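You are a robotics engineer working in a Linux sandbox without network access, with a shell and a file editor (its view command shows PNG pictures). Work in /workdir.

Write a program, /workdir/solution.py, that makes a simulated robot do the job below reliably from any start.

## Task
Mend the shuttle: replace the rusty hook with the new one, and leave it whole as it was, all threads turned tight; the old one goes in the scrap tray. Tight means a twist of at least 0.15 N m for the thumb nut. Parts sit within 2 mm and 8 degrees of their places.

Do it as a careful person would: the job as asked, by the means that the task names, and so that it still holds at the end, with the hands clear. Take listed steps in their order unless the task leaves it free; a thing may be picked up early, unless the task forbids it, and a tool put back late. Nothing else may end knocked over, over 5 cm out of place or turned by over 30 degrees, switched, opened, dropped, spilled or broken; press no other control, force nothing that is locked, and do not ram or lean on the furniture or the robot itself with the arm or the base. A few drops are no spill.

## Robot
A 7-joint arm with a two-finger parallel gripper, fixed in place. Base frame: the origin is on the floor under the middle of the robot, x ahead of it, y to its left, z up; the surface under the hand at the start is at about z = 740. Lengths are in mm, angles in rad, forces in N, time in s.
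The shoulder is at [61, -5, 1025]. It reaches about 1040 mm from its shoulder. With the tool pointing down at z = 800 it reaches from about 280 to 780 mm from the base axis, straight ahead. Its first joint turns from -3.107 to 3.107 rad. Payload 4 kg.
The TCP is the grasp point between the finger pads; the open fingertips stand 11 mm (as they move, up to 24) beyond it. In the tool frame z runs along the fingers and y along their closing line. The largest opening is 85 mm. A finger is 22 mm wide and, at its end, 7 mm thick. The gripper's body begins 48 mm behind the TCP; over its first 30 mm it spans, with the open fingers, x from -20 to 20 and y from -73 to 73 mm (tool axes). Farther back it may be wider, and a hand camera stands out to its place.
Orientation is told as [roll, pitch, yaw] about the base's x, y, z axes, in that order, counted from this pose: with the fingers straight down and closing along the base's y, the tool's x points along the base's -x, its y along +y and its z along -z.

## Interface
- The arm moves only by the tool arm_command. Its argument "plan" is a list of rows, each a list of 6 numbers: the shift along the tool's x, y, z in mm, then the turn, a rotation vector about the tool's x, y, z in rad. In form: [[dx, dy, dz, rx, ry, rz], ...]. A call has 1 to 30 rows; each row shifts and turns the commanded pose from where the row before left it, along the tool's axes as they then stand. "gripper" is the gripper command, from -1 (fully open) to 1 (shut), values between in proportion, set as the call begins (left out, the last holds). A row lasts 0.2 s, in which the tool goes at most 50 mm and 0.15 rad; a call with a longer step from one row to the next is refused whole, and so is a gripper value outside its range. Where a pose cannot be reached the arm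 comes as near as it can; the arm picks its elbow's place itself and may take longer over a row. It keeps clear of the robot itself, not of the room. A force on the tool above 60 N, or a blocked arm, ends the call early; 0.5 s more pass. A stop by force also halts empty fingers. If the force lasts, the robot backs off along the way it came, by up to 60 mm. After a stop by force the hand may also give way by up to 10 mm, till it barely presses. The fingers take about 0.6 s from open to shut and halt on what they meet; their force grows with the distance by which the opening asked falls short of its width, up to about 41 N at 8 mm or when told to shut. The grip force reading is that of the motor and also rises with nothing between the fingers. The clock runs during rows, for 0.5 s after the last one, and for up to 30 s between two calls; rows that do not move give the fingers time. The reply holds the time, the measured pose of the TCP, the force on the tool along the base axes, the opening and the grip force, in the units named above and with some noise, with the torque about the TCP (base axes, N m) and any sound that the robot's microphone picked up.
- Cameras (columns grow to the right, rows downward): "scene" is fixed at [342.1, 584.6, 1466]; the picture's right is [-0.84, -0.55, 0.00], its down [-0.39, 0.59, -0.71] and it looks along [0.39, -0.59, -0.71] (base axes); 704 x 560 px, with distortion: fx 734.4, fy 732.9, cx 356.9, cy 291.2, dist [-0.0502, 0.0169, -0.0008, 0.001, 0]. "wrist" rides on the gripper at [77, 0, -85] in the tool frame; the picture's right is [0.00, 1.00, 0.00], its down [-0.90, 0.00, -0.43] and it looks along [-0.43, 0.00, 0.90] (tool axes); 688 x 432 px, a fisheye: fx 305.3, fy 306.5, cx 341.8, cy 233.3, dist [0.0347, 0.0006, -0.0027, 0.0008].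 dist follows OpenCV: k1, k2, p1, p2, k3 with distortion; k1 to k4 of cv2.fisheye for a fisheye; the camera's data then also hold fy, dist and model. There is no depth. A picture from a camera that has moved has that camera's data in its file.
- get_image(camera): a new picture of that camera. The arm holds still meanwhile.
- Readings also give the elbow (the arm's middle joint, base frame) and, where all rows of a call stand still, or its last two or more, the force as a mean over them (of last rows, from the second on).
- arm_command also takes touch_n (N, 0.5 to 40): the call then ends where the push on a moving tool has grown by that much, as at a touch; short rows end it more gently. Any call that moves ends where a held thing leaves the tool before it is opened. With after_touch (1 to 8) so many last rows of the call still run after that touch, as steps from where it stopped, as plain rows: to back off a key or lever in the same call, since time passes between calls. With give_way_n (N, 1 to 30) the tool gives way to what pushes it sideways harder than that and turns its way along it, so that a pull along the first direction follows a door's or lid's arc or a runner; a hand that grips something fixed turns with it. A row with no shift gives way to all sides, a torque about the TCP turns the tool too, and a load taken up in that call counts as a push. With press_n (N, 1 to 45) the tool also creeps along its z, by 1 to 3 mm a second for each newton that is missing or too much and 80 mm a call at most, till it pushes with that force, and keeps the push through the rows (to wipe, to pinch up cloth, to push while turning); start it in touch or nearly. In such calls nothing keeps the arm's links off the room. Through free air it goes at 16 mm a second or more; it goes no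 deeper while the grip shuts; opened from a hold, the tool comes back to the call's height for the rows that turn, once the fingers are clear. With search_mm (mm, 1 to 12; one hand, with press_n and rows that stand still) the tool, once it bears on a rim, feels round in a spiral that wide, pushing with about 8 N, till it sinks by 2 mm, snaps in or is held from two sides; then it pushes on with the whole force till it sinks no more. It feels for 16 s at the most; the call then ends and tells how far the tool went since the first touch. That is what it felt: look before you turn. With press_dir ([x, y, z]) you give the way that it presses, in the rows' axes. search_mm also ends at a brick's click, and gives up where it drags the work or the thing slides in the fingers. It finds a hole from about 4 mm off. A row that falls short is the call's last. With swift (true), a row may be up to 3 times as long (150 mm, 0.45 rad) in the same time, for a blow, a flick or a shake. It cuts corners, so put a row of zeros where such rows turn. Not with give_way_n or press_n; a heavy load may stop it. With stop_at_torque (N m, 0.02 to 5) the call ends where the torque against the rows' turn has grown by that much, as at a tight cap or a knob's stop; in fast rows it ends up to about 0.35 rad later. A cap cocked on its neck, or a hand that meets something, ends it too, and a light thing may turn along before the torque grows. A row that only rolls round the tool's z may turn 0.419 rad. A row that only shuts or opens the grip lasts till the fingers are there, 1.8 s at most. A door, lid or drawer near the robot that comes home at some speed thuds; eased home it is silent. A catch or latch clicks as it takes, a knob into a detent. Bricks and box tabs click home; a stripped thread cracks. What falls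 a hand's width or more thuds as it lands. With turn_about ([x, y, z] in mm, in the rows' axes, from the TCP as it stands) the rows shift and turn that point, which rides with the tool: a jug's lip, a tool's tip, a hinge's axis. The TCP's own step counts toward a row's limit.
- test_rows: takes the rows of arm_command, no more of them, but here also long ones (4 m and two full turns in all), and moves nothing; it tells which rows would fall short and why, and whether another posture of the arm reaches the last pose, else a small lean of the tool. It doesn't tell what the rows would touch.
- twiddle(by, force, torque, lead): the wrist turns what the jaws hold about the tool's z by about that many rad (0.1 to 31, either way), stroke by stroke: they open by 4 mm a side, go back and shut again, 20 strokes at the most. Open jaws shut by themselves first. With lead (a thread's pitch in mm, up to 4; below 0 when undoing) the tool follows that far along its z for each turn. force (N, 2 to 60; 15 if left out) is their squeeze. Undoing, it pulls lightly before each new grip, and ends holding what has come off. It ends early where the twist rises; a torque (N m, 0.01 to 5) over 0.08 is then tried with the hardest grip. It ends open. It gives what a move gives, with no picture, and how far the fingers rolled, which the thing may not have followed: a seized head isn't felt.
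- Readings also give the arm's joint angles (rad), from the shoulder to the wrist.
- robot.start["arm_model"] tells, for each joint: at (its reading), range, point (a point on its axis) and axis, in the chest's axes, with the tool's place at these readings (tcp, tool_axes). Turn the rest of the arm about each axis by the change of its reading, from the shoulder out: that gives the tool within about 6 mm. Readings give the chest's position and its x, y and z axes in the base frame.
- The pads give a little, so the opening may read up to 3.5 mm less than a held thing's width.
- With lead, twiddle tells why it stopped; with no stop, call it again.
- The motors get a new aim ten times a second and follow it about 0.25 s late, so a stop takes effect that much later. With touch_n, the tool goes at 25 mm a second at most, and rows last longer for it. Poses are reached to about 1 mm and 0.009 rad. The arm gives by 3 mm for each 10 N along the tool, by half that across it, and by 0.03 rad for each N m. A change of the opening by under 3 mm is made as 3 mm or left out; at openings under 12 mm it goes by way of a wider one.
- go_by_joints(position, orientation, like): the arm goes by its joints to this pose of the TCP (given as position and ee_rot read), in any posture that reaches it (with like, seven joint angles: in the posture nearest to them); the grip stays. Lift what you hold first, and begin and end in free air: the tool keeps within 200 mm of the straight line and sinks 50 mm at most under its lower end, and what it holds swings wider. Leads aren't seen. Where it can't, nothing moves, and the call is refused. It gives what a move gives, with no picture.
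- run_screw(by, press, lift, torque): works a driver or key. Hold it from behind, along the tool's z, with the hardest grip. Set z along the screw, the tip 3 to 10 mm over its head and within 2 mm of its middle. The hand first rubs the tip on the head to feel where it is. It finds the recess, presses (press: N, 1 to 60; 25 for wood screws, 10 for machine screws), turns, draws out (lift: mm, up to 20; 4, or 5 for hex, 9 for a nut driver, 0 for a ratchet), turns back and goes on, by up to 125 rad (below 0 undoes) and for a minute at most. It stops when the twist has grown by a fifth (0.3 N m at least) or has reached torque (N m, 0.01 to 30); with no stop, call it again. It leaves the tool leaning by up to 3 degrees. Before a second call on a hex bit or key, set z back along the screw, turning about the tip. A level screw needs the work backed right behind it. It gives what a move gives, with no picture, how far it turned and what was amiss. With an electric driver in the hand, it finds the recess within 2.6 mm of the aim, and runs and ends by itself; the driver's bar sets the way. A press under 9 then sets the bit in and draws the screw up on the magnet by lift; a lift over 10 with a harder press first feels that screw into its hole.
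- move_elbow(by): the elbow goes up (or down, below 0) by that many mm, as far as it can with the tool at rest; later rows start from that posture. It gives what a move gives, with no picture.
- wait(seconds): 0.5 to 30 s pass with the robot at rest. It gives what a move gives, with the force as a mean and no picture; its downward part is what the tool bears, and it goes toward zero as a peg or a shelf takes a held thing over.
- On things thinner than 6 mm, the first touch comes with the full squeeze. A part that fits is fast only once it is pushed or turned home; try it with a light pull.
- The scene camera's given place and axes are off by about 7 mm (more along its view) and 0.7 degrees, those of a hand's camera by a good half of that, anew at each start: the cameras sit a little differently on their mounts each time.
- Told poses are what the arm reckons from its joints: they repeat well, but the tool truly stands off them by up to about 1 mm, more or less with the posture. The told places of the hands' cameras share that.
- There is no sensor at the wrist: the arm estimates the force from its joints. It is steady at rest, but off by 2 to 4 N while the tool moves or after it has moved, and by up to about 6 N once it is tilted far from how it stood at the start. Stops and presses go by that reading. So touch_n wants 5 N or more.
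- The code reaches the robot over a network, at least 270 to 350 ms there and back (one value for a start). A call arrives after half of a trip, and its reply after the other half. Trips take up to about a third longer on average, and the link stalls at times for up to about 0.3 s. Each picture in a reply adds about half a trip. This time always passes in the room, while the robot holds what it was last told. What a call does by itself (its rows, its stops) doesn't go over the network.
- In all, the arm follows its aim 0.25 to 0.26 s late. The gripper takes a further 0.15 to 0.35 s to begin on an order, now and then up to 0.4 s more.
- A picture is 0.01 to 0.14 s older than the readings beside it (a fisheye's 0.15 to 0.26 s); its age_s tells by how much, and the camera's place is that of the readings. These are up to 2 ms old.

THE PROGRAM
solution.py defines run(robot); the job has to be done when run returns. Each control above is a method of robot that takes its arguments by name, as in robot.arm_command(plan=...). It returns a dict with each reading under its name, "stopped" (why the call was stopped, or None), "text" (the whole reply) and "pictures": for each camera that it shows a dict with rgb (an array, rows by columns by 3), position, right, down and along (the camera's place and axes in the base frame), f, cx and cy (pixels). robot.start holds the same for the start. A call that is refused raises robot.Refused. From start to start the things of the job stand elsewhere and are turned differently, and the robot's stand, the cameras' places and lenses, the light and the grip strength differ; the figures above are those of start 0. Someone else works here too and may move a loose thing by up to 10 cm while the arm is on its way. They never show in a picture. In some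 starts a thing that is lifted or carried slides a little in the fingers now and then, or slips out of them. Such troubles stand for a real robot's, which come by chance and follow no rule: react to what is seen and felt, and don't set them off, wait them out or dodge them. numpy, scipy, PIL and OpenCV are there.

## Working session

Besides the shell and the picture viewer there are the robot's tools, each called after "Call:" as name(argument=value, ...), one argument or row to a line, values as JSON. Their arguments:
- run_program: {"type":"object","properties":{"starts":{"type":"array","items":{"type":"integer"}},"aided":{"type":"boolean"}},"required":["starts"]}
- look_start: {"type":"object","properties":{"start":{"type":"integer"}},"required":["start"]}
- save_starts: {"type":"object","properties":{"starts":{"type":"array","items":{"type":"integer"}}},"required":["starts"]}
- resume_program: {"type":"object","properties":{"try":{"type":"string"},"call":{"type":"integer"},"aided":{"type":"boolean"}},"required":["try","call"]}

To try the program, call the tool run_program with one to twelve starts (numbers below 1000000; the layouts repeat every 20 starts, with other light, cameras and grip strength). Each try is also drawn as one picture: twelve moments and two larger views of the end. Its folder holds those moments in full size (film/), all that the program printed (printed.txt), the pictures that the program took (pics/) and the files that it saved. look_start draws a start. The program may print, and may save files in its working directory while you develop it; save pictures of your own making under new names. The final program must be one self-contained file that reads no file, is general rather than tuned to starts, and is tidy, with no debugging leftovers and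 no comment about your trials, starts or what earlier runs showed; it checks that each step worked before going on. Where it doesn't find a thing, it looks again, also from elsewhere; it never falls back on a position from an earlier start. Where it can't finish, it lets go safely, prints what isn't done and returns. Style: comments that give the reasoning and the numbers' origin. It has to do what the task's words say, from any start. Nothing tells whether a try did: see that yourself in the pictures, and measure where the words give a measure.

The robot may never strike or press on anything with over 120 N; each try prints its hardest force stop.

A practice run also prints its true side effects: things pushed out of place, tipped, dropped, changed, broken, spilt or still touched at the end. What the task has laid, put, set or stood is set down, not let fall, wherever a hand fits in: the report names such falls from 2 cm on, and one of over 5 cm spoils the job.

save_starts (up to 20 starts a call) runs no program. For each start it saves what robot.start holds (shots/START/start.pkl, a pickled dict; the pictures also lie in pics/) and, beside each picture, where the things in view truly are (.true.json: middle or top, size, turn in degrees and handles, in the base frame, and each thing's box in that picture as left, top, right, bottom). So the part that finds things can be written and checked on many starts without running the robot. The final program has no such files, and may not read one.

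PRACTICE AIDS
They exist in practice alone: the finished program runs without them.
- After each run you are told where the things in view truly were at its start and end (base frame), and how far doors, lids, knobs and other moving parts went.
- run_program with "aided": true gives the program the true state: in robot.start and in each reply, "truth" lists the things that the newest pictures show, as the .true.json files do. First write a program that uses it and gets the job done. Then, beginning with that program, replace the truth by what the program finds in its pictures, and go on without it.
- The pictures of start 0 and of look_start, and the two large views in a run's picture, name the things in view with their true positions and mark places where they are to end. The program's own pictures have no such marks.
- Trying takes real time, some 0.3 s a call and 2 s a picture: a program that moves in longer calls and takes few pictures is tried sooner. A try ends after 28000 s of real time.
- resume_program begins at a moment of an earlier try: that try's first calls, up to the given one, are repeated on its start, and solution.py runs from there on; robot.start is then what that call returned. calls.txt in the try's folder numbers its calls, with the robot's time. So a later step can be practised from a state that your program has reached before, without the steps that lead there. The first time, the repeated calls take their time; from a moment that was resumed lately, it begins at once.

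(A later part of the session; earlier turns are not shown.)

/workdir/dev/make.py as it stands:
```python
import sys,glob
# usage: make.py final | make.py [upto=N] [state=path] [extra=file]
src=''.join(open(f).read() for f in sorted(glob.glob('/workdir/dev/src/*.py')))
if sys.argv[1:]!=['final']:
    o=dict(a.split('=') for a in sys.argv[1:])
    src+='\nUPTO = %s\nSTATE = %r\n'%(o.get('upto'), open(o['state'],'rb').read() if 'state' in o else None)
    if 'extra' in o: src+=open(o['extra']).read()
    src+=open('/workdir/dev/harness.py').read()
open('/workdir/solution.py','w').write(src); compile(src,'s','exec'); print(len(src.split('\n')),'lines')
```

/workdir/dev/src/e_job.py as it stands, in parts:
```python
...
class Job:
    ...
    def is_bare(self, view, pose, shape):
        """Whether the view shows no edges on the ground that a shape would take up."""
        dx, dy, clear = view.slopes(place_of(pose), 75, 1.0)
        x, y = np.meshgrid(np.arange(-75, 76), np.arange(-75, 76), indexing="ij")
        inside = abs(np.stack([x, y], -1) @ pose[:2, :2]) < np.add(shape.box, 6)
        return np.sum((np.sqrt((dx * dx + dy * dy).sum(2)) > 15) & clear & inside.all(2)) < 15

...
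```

View /workdir/pics/a.png

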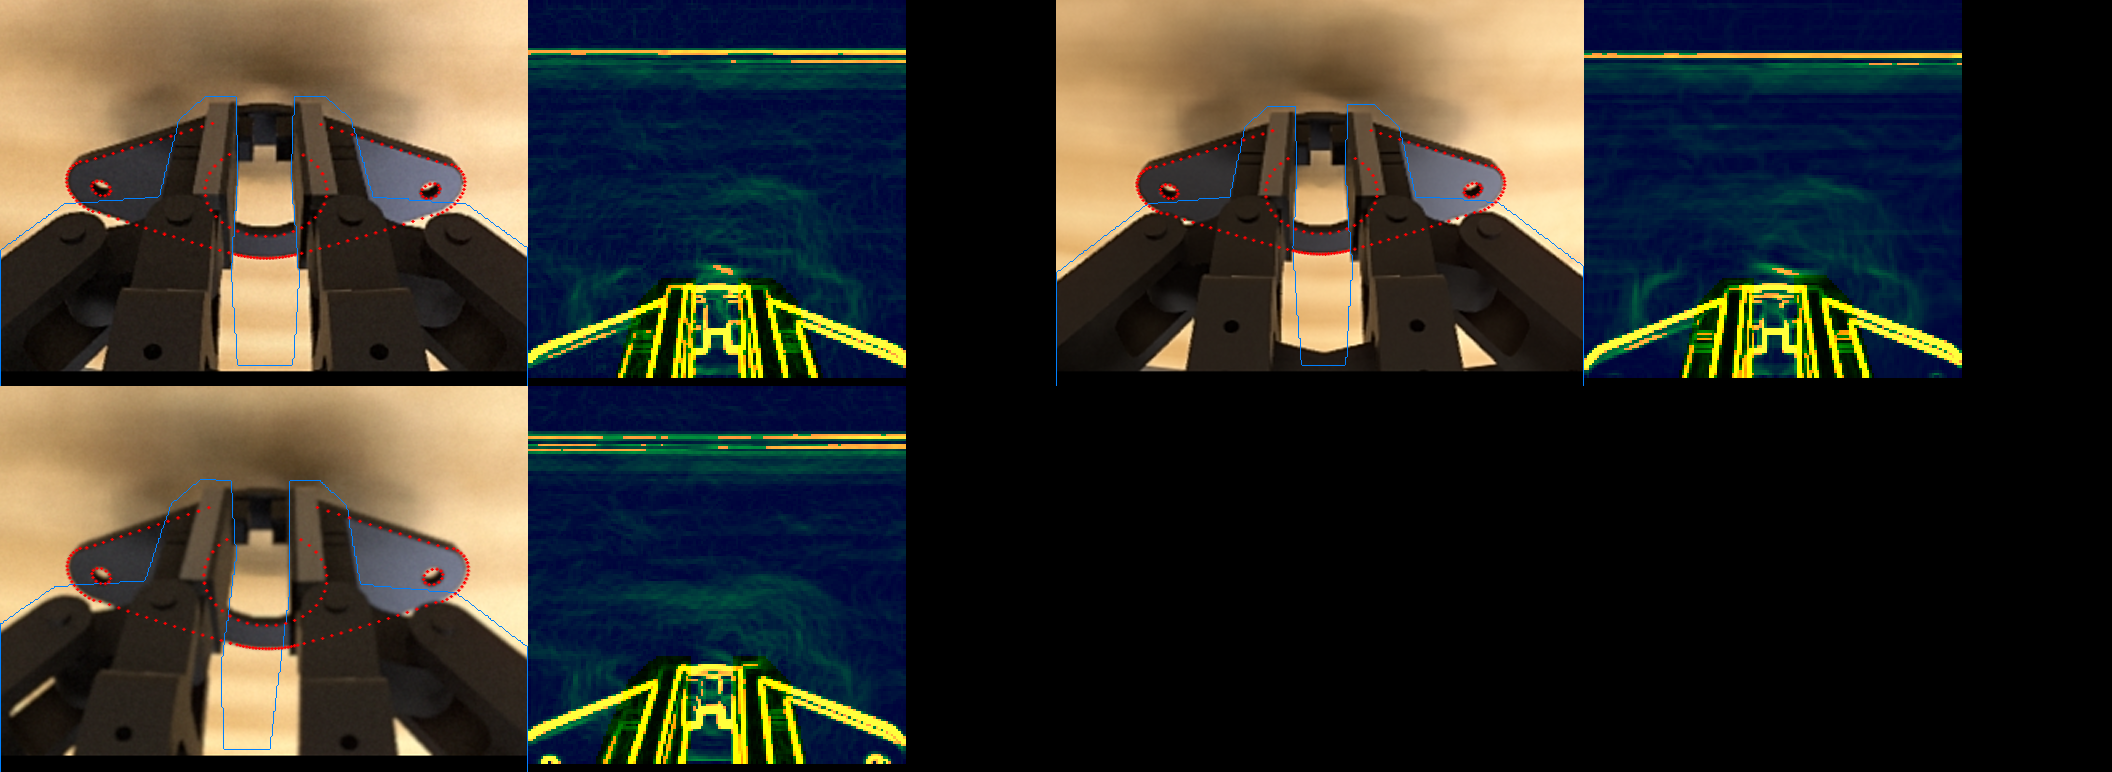

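```bash
cd /workdir/dev; sed -i 's/sum(2)) > 15) & clear & inside.all(2)) < 15/sum(2)) > 20) \& clear \& inside.all(2)) < 20/' src/e_job.py; grep -n "> 20" src/e_job.py; grep SAVED ../runs/013_start0/log.txt | tail -1; tail -3 ../runs/013_start0/calls.txt; python3 make.py state=../runs/013_start0/state06.pk
```

```text
333:        return np.sum((np.sqrt((dx * dx + dy * dy).sum(2)) > 20) & clear & inside.all(2)) < 20
SAVED state 6 call 219
218 504.8 s arm_command
219 506.6 s arm_command
220 509.1 s arm_command
1082 lines
```

```bash
cd /workdir; ls; ls dev dev/src runs | head -80; wc -l dev/src/*; cat dev/make.py; cat dev/harness.py
```

```text
dev
pics
runs
shots
solution.py
start0
dev:
ba.py
ba1.py
base.py
cal011.pk
fix1.npy
harness.py
make.py
mont.py
src
t1.py
t10.py
t2.py
t3.py
t4.py
t5.py
t6.py
t7.py
t8.py
t9.py
tv.py
vis0.py

dev/src:
a_geom.py
b_shapes.py
c_vision.py
d_arm.py
e_job.py

runs:
002_start2
003_start1
004_start1
005_start1
006_start1
007_start1
008_start1
009_start1
010_start0
010_start10
010_start13
010_start14
010_start17
010_start19
010_start2
010_start23
010_start26
010_start4
010_start5
010_start8
011_start0
011_start10
011_start11
011_start12
011_start15
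011_start16
011_start18
011_start2
011_start3
011_start6
011_start7
011_start9
012_start0
012_start1
012_start10
012_start2
013_start0
013_start1
013_start10
013_start2
   87 dev/src/a_geom.py
   67 dev/src/b_shapes.py
  207 dev/src/c_vision.py
  112 dev/src/d_arm.py
  510 dev/src/e_job.py
  983 total
import sys,glob
# usage: make.py final | make.py [upto=N] [state=path] [extra=file]
src=''.join(open(f).read() for f in sorted(glob.glob('/workdir/dev/src/*.py')))
if sys.argv[1:]!=['final']:
    o=dict(a.split('=') for a in sys.argv[1:])
    src+='\nUPTO = %s\nSTATE = %r\n'%(o.get('upto'), open(o['state'],'rb').read() if 'state' in o else None)
    if 'extra' in o: src+=open(o['extra']).read()
    src+=open('/workdir/dev/harness.py').read()
open('/workdir/solution.py','w').write(src); compile(src,'s','exec'); print(len(src.split('\n')),'lines')


# ================================================================ development harness
import sys, pickle, traceback
np.set_printoptions(suppress=True, precision=2, linewidth=250)
_log = None
def L(*a): print(*a, file=_log)
def P(T):
    return 'None' if T is None else '(%.2f %.2f %.2f %.1f°%s)' % (*T[:3, 3], np.degrees(yaw_of(T)), ' t%.1f' % np.degrees(tilt_of(T)) if tilt_of(T) > 0.012 else '')
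def _fmt(x):
    if isinstance(x, np.ndarray) and x.shape == (4, 4): return P(x)
    if isinstance(x, Part): return x.name
    if callable(x): return x.__name__
    if isinstance(x, View): return 'view%d' % x.n
    if isinstance(x, Shape): return [k for k, v in globals().items() if v is x][0]
    if isinstance(x, (float, np.floating)): return '%.2f' % x
    if isinstance(x, (list, tuple)): return '[' + ' '.join(map(_fmt, x)) + ']'
    return str(x)[:100]
class _Robot:
    def __init__(s, r): s.r = r; s.start = r.start; s.Refused = r.Refused; s.n = 0; s.truth = None
    def __getattr__(s, name):
        def call(**kw):
            s.n += 1
            r = getattr(s.r, name)(**kw)
            if name == 'get_image':
                s.truth = r.get('truth'); return r
            extra = [l for l in r['text'].split('\n') if not l.startswith(('t:', 'position', 'ee_rot', 'contact_force', 'torque', 'opening', 'grip_force', 'joint', 'elbow', 'chest', 'mean force', 'pictures', 'truth'))]
            L('      #%d' % s.n, name if name != 'arm_command' else '', {k: (len(v) if k == 'plan' else round(v, 2) if isinstance(v, float) else v) for k, v in kw.items() if k not in ('like', 'press_dir', 'orientation')}, 't%.0f' % r['t'], P(hand_pose(r)), 'F', r['contact_force'], 'Mz', r['torque'][2], 'w', r['opening'], 'q7 %.2f' % r['joint angles'][6], ' | '.join(extra)[:300])
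            return r
        return call
_depth = [0]
def _wrap(cls, name, enter=False):
    f = getattr(cls, name)
    def g(self, *a, **k):
        head = '%s(%s)' % (name, ', '.join([_fmt(x) for x in a] + ['%s=%s' % (n, _fmt(x)) for n, x in k.items()]))
        if enter: L(' ' * _depth[0] + '> ' + head)
        _depth[0] += 1
        try: r = f(self, *a, **k)
        except Exception as e:
            L(' ' * _depth[0] + '! ' + head, repr(e)); raise
        finally: _depth[0] -= 1
        more = ''
        if name == 'passes':
            part, view, pose = a[:3]; more = 'm=%.2f w=%.2f' % (view.match(part.shape, pose), self.warmth(view, part, pose) if self.mat_colour is not None else 0)
            if not r and view.match(part.shape, pose) < 0.35 and k.get('need') is None and len(a) > 3: return r
        if name == 'see_hold': more = 'was %s m=%.2f' % (P(self.hold), a[0].match(self.held.shape, a[0].hand @ (self.hold if r is None else r)))
        if name == 'check_race':
            p = fit([a[0]], RACE, self.race); more = 'd=%s m=%.2f' % (P(inv(self.race) @ p), a[0].match(RACE, p))
        if name in ('sits', 'find', 'pick'): more = 'pose %s in race %s' % (P(a[0].pose), P(inv(self.race) @ a[0].pose))
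        if name == 'set_up': more = 'race %s cam %s' % (P(self.race), self.arm.camera.error * [1, 1, 1, 1e3, 1e3, 1e3, 1e3]); _save(self)
        if name == 'persist': _save(self)
        L(' ' * _depth[0] + '< ' + head, '=', _fmt(r), more)
        return r
    setattr(cls, name, g)
def _save(job):
    state = {k: v for k, v in job.__dict__.items() if k in ('race', 'mat_colour')}
    state.update(poses=[t.pose for t in job.things], seated=[job.things.index(t) for t in job.seated], error=job.arm.camera.error, mount=job.arm.camera.mount, aim=job.arm.aim, call=job.arm.robot.n, done=_done[0])
    _done[0] += 1
    pickle.dump(state, open('state%02d.pk' % state['done'], 'wb')); L('SAVED state', state['done'], 'call', state['call'])
_done = [0]
_view = Arm.view
def _v(self):
    v = _view(self); v.n = self.robot.n
    t = self.robot.truth
    L('      #%d view w=%.1f hand %s' % (v.n, self.opening, P(v.hand)))
    if t is not None:
        now = {}
        for x in t:
            if 'centre' in x and not x['name'].startswith(('shuttle re', 'shuttle le')):
                k = x['name'] + ('2' if x['name'] in now else ''); now[k] = (x['centre'], x['yaw'], x['tilt'])
        L('        truth', {k: x for k, x in now.items() if _truth.get(k) != x}); _truth.update(now)
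    return v
_truth = {}
Arm.view = _v
for _n in ('set_up', 'persist', 'pick', 'insert', 'lay_aside', 'spin', 'screw_down', 'scrap', 'find'): _wrap(Job, _n, True)
for _n in ('find_race', 'feel_top', 'passes', 'see_hold', 'check_race', 'is_bare', 'sits', 'set_down'): _wrap(Job, _n)
_wrap(Arm, 'feel')
_run = run
def run(robot):
    global _log
    _log = open('log.txt', 'w', buffering=1)
    robot = _Robot(robot)
    if STATE is not None:
        def set_up(job):
            st = pickle.loads(STATE); job.race = st['race']; job.mat_colour = st['mat_colour']
            for t, p in zip(job.things, st['poses']): t.pose = p
            job.seated = [job.things[i] for i in st['seated']]; job.arm.camera.error = st['error']; job.arm.camera.mount = st['mount']; job.arm.aim = st['aim']; job.arm.free_moves = 3
            _done[0] = st['done'] + 1; robot.n = st['call']
        Job.set_up = set_up; Camera.__init__ = lambda s, r: None
        steps = Job.steps; Job.steps = lambda job: steps(job)[pickle.loads(STATE)['done']:UPTO]
    else:
        steps = Job.steps; Job.steps = lambda job: steps(job)[:UPTO]
    try: _run(robot)
    except Exception:
        L(traceback.format_exc()); print(traceback.format_exc()[-600:])
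```

```bash
cd /workdir; cat dev/src/a_geom.py dev/src/b_shapes.py dev/src/d_arm.py
```

```text
"""Mend the shuttle: strip the race, scrap the rusty hook, fit the new one and rebuild.

Everything is found with the hand camera, by fitting the parts' edges to its pictures.
Lengths are in mm, angles in rad, forces in N. Poses are 4 x 4 matrices in the base frame.
"""
from dataclasses import dataclass

import cv2
import numpy as np
from numpy.linalg import inv, norm
from scipy.spatial.transform import Rotation


class Trouble(Exception):
    """A step could not be done."""


class Slipped(Trouble):
    """The part has left the fingers."""


# ---------------------------------------------------------------- poses

def frame(x=0.0, y=0.0, z=0.0, yaw=0.0, pitch=0.0, roll=0.0):
    pose = np.eye(4)
    pose[:3, :3] = Rotation.from_euler("xyz", [roll, pitch, yaw]).as_matrix()
    pose[:3, 3] = x, y, z
    return pose


def raised(pose, by):
    return frame(z=by) @ pose


def place_of(pose):
    return pose[:3, 3]


def yaw_of(pose):
    return np.arctan2(pose[1, 0], pose[0, 0])


def tilt_of(pose):
    return np.arccos(np.clip(pose[2, 2], -1, 1))


def level(pose):
    return frame(*place_of(pose), yaw_of(pose))


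def apart(a, b):
    """Distance of two poses as seen from above."""
    return norm(a[:2, 3] - b[:2, 3])


def wrap(angle):
    return (angle + np.pi) % (2 * np.pi) - np.pi


def carried(pose, points):
    return points @ pose[:3, :3].T + pose[:3, 3]


def between(a, b, share):
    """The pose that lies this share of the way from a to b."""
    pose = np.eye(4)
    turn = Rotation.from_matrix(a[:3, :3].T @ b[:3, :3]).as_rotvec()
    pose[:3, :3] = a[:3, :3] @ Rotation.from_rotvec(share * turn).as_matrix()
    pose[:3, 3] = a[:3, 3] + share * (b[:3, 3] - a[:3, 3])
    return pose


# The hand frame used here sits at the TCP, with z up the fingers and x toward the hand camera.
# Unturned, it has the camera on the far side, where the wrist is in the middle of its range.
TO_TOOL = np.array([1.0, -1.0, -1.0])


def hand_pose(reading):
    roll, pitch, yaw = reading["ee_rot"]
    return frame(*reading["position"], yaw, pitch, roll) @ frame(yaw=np.pi)


def tip_length(opening):
    """How far the tips stand beyond the TCP: they swing on 57 mm links, 11 open, 24 shut."""
    return 24.4 - (57.0 - np.sqrt(57.0 ** 2 - (opening / 2 - 5) ** 2))


# ---------------------------------------------------------------- the things' shapes
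# Sizes were measured in rectified close-ups. Each thing's frame stands on its foot, on the axis
# of its bore or pin, with x toward the side where the cover has its lugs. An edge is a row of
# points, each with the edge's direction.

def arc(x, y, z, radius, start=0, end=360, gap=1.5):
    count = max(10, int(np.radians(end - start) * radius / gap))
    a = np.radians(start + (np.arange(count) + 0.5) / count * (end - start))
    return np.c_[x + radius * np.cos(a), y + radius * np.sin(a), 0 * a + z,
                 -np.sin(a), np.cos(a), 0 * a]


def line(start, end, z, gap=1.5):
    start, end = np.array([*start, z], float), np.array([*end, z], float)
    count = max(2, int(norm(end - start) / gap))
    share = (np.arange(count)[:, None] + 0.5) / count
    return np.c_[start + share * (end - start), np.tile((end - start) / norm(end - start), (count, 1))]


def mirrored(*edges):
    """The edges and their images across the x axis."""
    return np.vstack([*edges, np.vstack(edges) * [1, -1, 1, 1, -1, 1]])


def rectangle(x, y, z, corner, gap=1.5):
    return mirrored(line((x, 0), (x, y - corner), z, gap), line((-x, 0), (-x, y - corner), z, gap),
                    line((corner - x, y), (x - corner, y), z, gap))


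def lifted(edges, y, z):
    return edges + [0, y, z, 0, 0, 0]


@dataclass
class Shape:
    features: list      # groups of edges; each group has to show for the thing to count as seen
    face: float         # height of the main face
    box: tuple          # half sizes of the ground that it takes up
    round: bool = False

    @property
    def edges(self):
        return np.vstack(self.features)


NUT = Shape([arc(0, 0, 14, 11.5), arc(0, 0, 14, 3.2, gap=1)], 14, (12, 12), round=True)
BOBBIN = Shape([arc(0, 0, 12, 10.35), arc(0, 0, 12, 3.2, gap=1)], 12, (10, 10), round=True)
HOLDER_ARM = Shape([mirrored(line((13.5, 2.1), (25, 2.1), 13.6))], 13.6, (25, 2))
HOLDER = Shape([np.vstack([arc(0, 0, 13.6, 12.35, 20, 340), HOLDER_ARM.edges]),
                rectangle(3.2, 9.2, 15.6, 0.5)], 13.6, (22, 13))
HOOK = Shape([np.vstack([arc(0, 0, 6.2, 21.55, -90, 95), arc(0, 0, 6.2, 13.4, 100, 265),
                         line((0, -14), (0, -21), 6.2)]),
              np.vstack([arc(17.15 * np.cos(a), 17.15 * np.sin(a), 6.2, 1.35)
                         for a in np.radians([-45, 0, 45])])], 6.2, (22, 22))
COVER = Shape([mirrored(arc(0, 50, 5, 11.1, 21, 159), line((25.5, 13), (9.8, 54), 5, 3),
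                        line((-26.6, 10.4), (-9.8, 54), 5, 3), arc(0, 0, 5, 28.5, 159, 180)),
               np.vstack([arc(0, 0, 5, 17.9, 30, 330, 3), mirrored(arc(0, 50, 5, 3))])], 5, (29, 61))
TRAY = Shape([rectangle(45, 55, 22, 8, 3), rectangle(42, 52, 22, 6, 3)], 22, (45, 55))
RACE = Shape([rectangle(49.7, 73.8, 15, 7, 3)], 15, (50, 75))

# Seats in the race's frame: the recess floor is 26 up, the body's top 32, the studs 50 out.
HOOK_SEAT, TOP_SEAT = frame(z=26), frame(z=32)
NUT_SEATS = frame(0, 50, 37), frame(0, -50, 37)
WHOLE_RACE = Shape([RACE.edges, lifted(NUT.edges, 50, 37), lifted(NUT.edges, -50, 37),
                    arc(0, 0, 45.6, 12.35)], 15, RACE.box)


# ---------------------------------------------------------------- the arm

STILL = [0.0] * 6
TOUCH = 6.0                                 # the force reading is off by up to 4 N in motion
SHOULDER, WRIST = np.array([60.0, 0.0, 1025.0]), np.array([0.0, 0.0, 318.0])
ARM_LENGTH = 727.0                          # shoulder to wrist is 735 with the elbow straight


def reaches(hand):
    return norm(carried(hand, WRIST) - SHOULDER) < ARM_LENGTH


class Arm:
    """Moves to absolute poses.

    Rows count from the commanded pose, which is not told. It is kept here as aim, and is drawn
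    toward the measured pose after each free move, since a stop leaves it somewhat uncertain.
    """

    def __init__(self, robot):
        self.robot = robot
        self.camera = Camera(robot.start)
        self.reading = robot.start
        self.aim, self.free_moves = self.pose, 0

    @property
    def pose(self):
        return hand_pose(self.reading)

    @property
    def opening(self):
        return self.reading["opening"]

    @property
    def wrist_angle(self):
        return self.reading["joint angles"][6]

    def control(self, name, **arguments):
        """Call a control that leads the hand by itself; gives why it stopped."""
        self.reading = getattr(self.robot, name)(**arguments)
        self.aim, self.free_moves = self.pose, 0
        return self.reading["stopped"]

    def unfold(self, place):
        """Go by the joints to the unturned pose, elbow up and wrist in mid range."""
        bearing = float(np.arctan2(place[1], place[0] - SHOULDER[0]))
        self.control("go_by_joints", position=[float(v) for v in place], orientation=[0, 0, np.pi],
                     like=[bearing, 0.6, 0, 1.3, 0, 1.25, -bearing])
        self.aim, self.free_moves = frame(*place), 3

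    def follow(self, poses, rest=0, **options):
        """Make one row of each pose; gives why the arm stopped short, or None."""
        rows = []
        for start, end in zip([self.aim, *poses], poses):
            step = inv(start) @ end
            turn = Rotation.from_matrix(step[:3, :3]).as_rotvec()
            rows.append([*map(float, place_of(step) * TO_TOOL), *map(float, turn * TO_TOOL)])
        rows += [STILL] * rest
        for first in range(0, len(rows), 30):
            self.reading = self.robot.arm_command(plan=rows[first:first + 30], **options)
            short = self.reading["stopped"] or ("out of reach" in self.reading["text"] and "out of reach")
            if short:
                self.aim, self.free_moves = self.pose, 0
                return short
        self.aim = poses[-1]
        return None

    def path(self, goals, step):
        """Poses along straight lines, within a row's limit of 0.15 rad."""
        poses = []
        for start, end in zip([self.aim, *goals], goals):
            turn = Rotation.from_matrix(start[:3, :3].T @ end[:3, :3]).magnitude()
            count = int(max(norm(place_of(end - start)) / step, turn / 0.14)) + 1
            poses += [between(start, end, (i + 1) / count) for i in range(count)]
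        return poses

    def roll(self, angle, **options):
        """Turn about the fingers' own axis, which may be done by 0.419 rad a row."""
        count = int(abs(angle) / 0.4) + 1
        return self.follow([self.aim @ frame(yaw=angle * (i + 1) / count) for i in range(count)], **options)

    def move(self, *goals, step=35.0):
        """Go through free air; the wrist takes the long way round where the short one is barred."""
        turn = wrap(yaw_of(goals[-1]) - yaw_of(self.aim))
        if abs(self.wrist_angle + turn) > 3.0:
            self.roll(-self.wrist_angle)
        short = self.follow(self.path(goals, step), rest=2)
        if short:
            raise Trouble(f"the arm did not get there ({short})")
        # The hand rests up to 1 mm off its aim; more than that means the aim is not what it seemed.
        self.free_moves = 1 if norm(place_of(self.aim - self.pose)) > 2 else self.free_moves + 1
        self.aim = between(self.aim, self.pose, 1 / min(self.free_moves, 6))

    def feel(self, goal, step=1.5):
        """Go on till the hand touches something; gives how far it stands above the goal then."""
        self.follow(self.path([goal], step), touch_n=TOUCH)
        return self.pose[2, 3] - goal[2, 3]

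    def search(self):
        """Press straight down and feel round for the hole."""
        down = -self.aim[2, :3] * TO_TOOL
        self.control("arm_command", plan=[STILL] * 2, press_n=8, search_mm=4, press_dir=down.tolist())

    def grip(self, opening):
        command = float(np.clip(1 - 2 * opening / 85, -1, 1))
        self.reading = self.robot.arm_command(plan=[STILL], gripper=command)

    def view(self):
        picture = self.robot.get_image(camera="wrist")["pictures"]["wrist"]
        return View(self.camera, picture, self.reading["position"], self.opening)
```

```bash
cd /workdir; cat dev/src/c_vision.py
```

```text
# ---------------------------------------------------------------- seeing

class Camera:
    """The hand camera's told mounting, and what has been learnt about its error."""

    def __init__(self, reading):
        self.mount = inv(hand_pose(reading)) @ self.told(reading["pictures"]["wrist"])
        self.error = np.zeros(7)    # shift and turn in the hand frame, share of the focal length

    @staticmethod
    def told(picture):
        pose = np.eye(4)
        pose[:3] = np.array([picture[key] for key in ("right", "down", "along", "position")]).T
        return pose

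    def true_mount(self):
        mount = frame(0, 0, 0, *self.error[3:6]) @ self.mount
        mount[:3, 3] = place_of(self.mount) + self.error[:3]
        return mount


class View:
    """One picture of the hand camera."""

    def __init__(self, camera, picture, position, opening):
        self.camera, self.picture = camera, picture
        # The picture's own place is up to 1 mm off the arm's readings, which the moves go by.
        self.hand = camera.told(picture) @ inv(camera.mount)
        self.hand[:3, 3] = position
        rgb = picture["rgb"].astype(np.float32)
        # The root evens out the grain, so that one threshold serves on black and on white.
        self.image = cv2.GaussianBlur(16 * np.sqrt(rgb + 8), (0, 0), 0.7)
        self.clear = self.unhidden(opening)

    def eye(self):
        return self.hand @ self.camera.true_mount()

    def project(self, points):
        eye, lens = self.eye(), self.picture
        ray = (points - eye[:3, 3]) @ eye[:3, :3]
        aside = np.hypot(ray[..., 0], ray[..., 1]) + 1e-9
        angle = np.arctan2(aside, ray[..., 2])
        bent = angle * np.polyval([*lens["dist"][::-1], 1], angle ** 2)
        scale = bent * (1 + self.camera.error[6]) / aside
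        return np.stack([lens["cx"] + lens["f"] * scale * ray[..., 0],
                         lens["cy"] + lens["fy"] * scale * ray[..., 1]], -1)

    def unhidden(self, opening):
        """1 where the picture shows the room: inside the lens's circle and off the fingers."""
        lens = self.picture
        clear = np.zeros(self.image.shape[:2], np.uint8)
        cv2.circle(clear, (int(lens["cx"]), int(lens["cy"])), int(1.08 * lens["f"]), 1, -1)
        clear[:4] = clear[-4:] = clear[:, :4] = clear[:, -4:] = 0
        gap, tip = opening / 2, -tip_length(opening)
        pad = [(0, 2), (7.5, 2), (12.5, 13), (12.5, 45), (0, 45)]
        links = [(0, 38), (30, 43), (58, 90), (-0.6 * gap, 90)]
        for side in (1, -1):
            for outline in (pad, links):
                corners = [(x, side * (gap + y), tip + z) for x in (12, -12) for y, z in outline]
                pixels = self.project(carried(self.hand, np.array(corners)))
                cv2.fillConvexPoly(clear, cv2.convexHull(np.int32(np.round(pixels))), 0)
        return clear.astype(np.float32)

    @staticmethod
    def sample(image, pixels):
        return cv2.remap(image, pixels.astype(np.float32), None, cv2.INTER_CUBIC)

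    def shows(self, points):
        return self.sample(self.clear, self.project(points)[None])[0] > 0.9

    def colour(self, points):
        """The median colour at these points."""
        return np.median(self.sample(self.picture["rgb"], self.project(points)[None])[0], axis=0)

    def trace(self, edges, pose, reach):
        """Look across each edge point for the picture's edge, up to reach pixels away.

        Gives where it is, the direction looked in, how clear it is (0 to 1) and how far off.
        Metal can be lighter or darker than its ground, so only the change of colour counts.
        """
        points = carried(pose, edges[:, :3])
        pixels = self.project(points)
        along = self.project(carried(pose, edges[:, :3] + 0.2 * edges[:, 3:])) - pixels
        across = along[:, ::-1] * [1, -1] / norm(along, axis=1, keepdims=True)
        steps = np.arange(-reach - 1, reach + 1.01, 0.25)
        profile = self.sample(self.image, pixels[:, None] + steps[:, None] * across[:, None])
        slope = norm(profile[:, 4:] - profile[:, :-4], axis=2)
        before, here, after, steps = slope[:, :-2], slope[:, 1:-1], slope[:, 2:], steps[3:-3]
        merit = here * (here >= before) * (here > after) * np.exp(-0.85 * (steps / reach) ** 2)
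        best = np.arange(len(edges)), merit.argmax(axis=1)
        bend = before[best] - 2 * here[best] + after[best] - 1e-9
        off = steps[best[1]] + 0.25 * np.clip(0.5 * (before[best] - after[best]) / bend, -0.5, 0.5)
        found = pixels + off[:, None] * across
        ends = self.sample(self.image, found[:, None] + [[-0.5], [0.5]] * across[:, None, ::-1] * [1, -1])
        aslant = norm(ends[:, 1] - ends[:, 0], axis=1) / (here[best] + 1e-9)
        # Grain alone gives slopes of up to 4, and an edge that runs another way is another's.
        weight = np.clip((here[best] - 4) / 6, 0, 1) * np.clip(2 - 3 * aslant, 0, 1)
        return found, across, weight * (merit[best] > 0) * self.shows(points), off

    def match(self, shape, pose):
        """The share of a shape that lies on the picture's edges; low if one feature is missing."""
        _, _, weight, off = self.trace(shape.edges, pose, 2.5)
        hits, shown = weight * np.exp(-0.5 * off ** 2), self.shows(carried(pose, shape.edges[:, :3]))
        cuts = np.cumsum([len(edges) for edges in shape.features])[:-1]
        shares = [hit.sum() / seen.sum() for hit, seen in zip(np.split(hits, cuts), np.split(shown, cuts))
                  if seen.mean() > 0.3]
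        return min(hits.sum() / max(shown.sum(), 0.45 * len(shown)), 1.6 * min(shares, default=0))

    def slopes(self, middle, half, cell):
        """Colour slopes along x and y, and what is unhidden, on a level grid round a point."""
        line_of_cells = np.arange(-half, half + 1) * cell
        x, y = np.meshgrid(line_of_cells, line_of_cells, indexing="ij")
        pixels = self.project(np.stack([x, y, 0 * x], -1) + middle)
        flat = self.sample(self.image, pixels)
        clear = cv2.erode(self.sample(self.clear, pixels), np.ones((3, 3))) > 0.9
        return cv2.Sobel(flat, -1, 0, 1) / 8, cv2.Sobel(flat, -1, 1, 0) / 8, clear

    def guesses(self, shape, near, within, yaws, count):
        """The likeliest level poses of a shape at the height of near, by its edges' directions."""
        edges = shape.edges[shape.edges[:, 2] == shape.face]
        size = norm(edges[:, :2], axis=1).max()
        cell = max(0.7, size / 45)
        rim, half = int(size / cell) + 1, int(within / cell)
        dx, dy, clear = self.slopes(place_of(near) + [0, 0, shape.face], half + rim, cell)
        # Doubled angles make an edge's two senses alike; strong and faint edges count the same.
        field = np.dstack([(dy * dy - dx * dx).sum(2), -2 * (dx * dy).sum(2)])
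        field *= (clear / ((dx * dx + dy * dy).sum(2) + 25))[..., None]
        scores = []
        for yaw in yaws:
            cells = np.int32(np.round(carried(frame(yaw=yaw), edges[:, :3])[:, :2] / cell)) + rim
            doubled = 2 * (np.arctan2(edges[:, 4], edges[:, 3]) + yaw)
            stamp = np.zeros((2 * rim + 1, 2 * rim + 1, 2), np.float32)
            stamp[cells[:, 0], cells[:, 1]] = np.c_[np.cos(doubled), np.sin(doubled)]
            scores.append(cv2.matchTemplate(field, stamp, cv2.TM_CCORR) / len(edges))
        best, best_yaw = np.max(scores, axis=0), np.argmax(scores, axis=0)
        for _ in range(count):
            i, j = np.unravel_index(best.argmax(), best.shape)
            if best[i, j] < 0.2:
                return
            yield frame(*place_of(near) + [(i - half) * cell, (j - half) * cell, 0], yaws[best_yaw[i, j]])
            cv2.circle(best, (int(j), int(i)), 8, 0, -1)


def solve(misfit, numbers, slack, scale):
    """Gauss-Newton steps that play down misfits beyond scale and keep each number near its slack."""
    steps = np.diag(slack)[np.flatnonzero(slack)]
    for _ in range(3):
        errors = misfit(numbers)
        slopes = np.array([misfit(numbers + 1e-3 * step) - errors for step in steps]) / 1e-3
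        weighted = slopes / (1 + (errors / scale) ** 2)
        strayed = steps @ numbers / (steps ** 2).sum(1)
        shares = np.linalg.solve(weighted @ slopes.T + np.eye(len(steps)), weighted @ errors + strayed)
        numbers = numbers - shares @ steps
    return numbers


def settle(views, edges, pose_from, slack, reaches, numbers=None):
    """Find the numbers for which the edges, at pose_from(numbers), lie on those in the views."""
    def misfit(numbers):
        points = carried(pose_from(numbers), edges[:, :3])
        return np.concatenate([weight * ((view.project(points) - found) * across).sum(1)
                               for view, (found, across, weight, _) in zip(views, traces)])

    numbers = np.zeros(len(slack)) if numbers is None else numbers
    for reach in reaches:
        pose = pose_from(numbers)
        traces = [view.trace(edges, pose, reach) for view in views]
        numbers = solve(misfit, numbers, slack, max(0.4, reach / 4))
    return pose_from(numbers)


def fit(views, shape, pose, rise=0.0, tilt=0.0, reaches=(5, 3, 2, 1.5)):
    """Refine a pose. Its height and tilt are free by about rise and tilt."""
    slack = [5, 5, rise, 0 if shape.round else 0.2, tilt, tilt]
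    return settle(views, shape.edges, lambda change: pose @ frame(*change), slack, reaches)


def see_race(view, near, within, turn=90):
    """The whole race's pose, either way round, in a view whose camera may be some 10 mm off."""
    yaws = yaw_of(near) + np.radians(range(-turn, turn, 3))
    poses = [fit([view], WHOLE_RACE, guess, rise=10, reaches=(10, 7, 5, 3, 2))
             for rise in (-14, -7, 0, 7, 14)
             for guess in view.guesses(RACE, raised(near, rise), within, yaws, 3)]
    best = max(poses, key=lambda pose: view.match(WHOLE_RACE, pose), default=None)
    return best if poses and view.match(WHOLE_RACE, best) > 0.25 else None


def calibrate(camera, views, poses):
    """Fit the camera's error and the race's pose to views from all round, each with its own pose.

    With the hand upright the camera's height cannot be told from the race's; it stays as it is.
    """
    def pose_from(numbers):
        camera.error = numbers[4:]
        return poses[0] @ frame(*numbers[:4])

    def misfit(numbers):
        points = carried(pose_from(numbers), marks)
        return np.concatenate([view.project(points) - seen for view, seen in zip(views, pixels)]).ravel()

    marks = WHOLE_RACE.edges[::8, :3]
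    pixels = [view.project(carried(pose, marks)) for view, pose in zip(views, poses)]
    slack = [20, 20, 20, 0.1, 10, 10, 0, 0.02, 0.02, 0.02, 0.01]
    rough = solve(misfit, np.zeros(len(slack)), slack, 20)
    return settle(views, WHOLE_RACE.edges, pose_from, slack, (8, 6, 4, 3, 2, 1.5, 1.5), rough)
```

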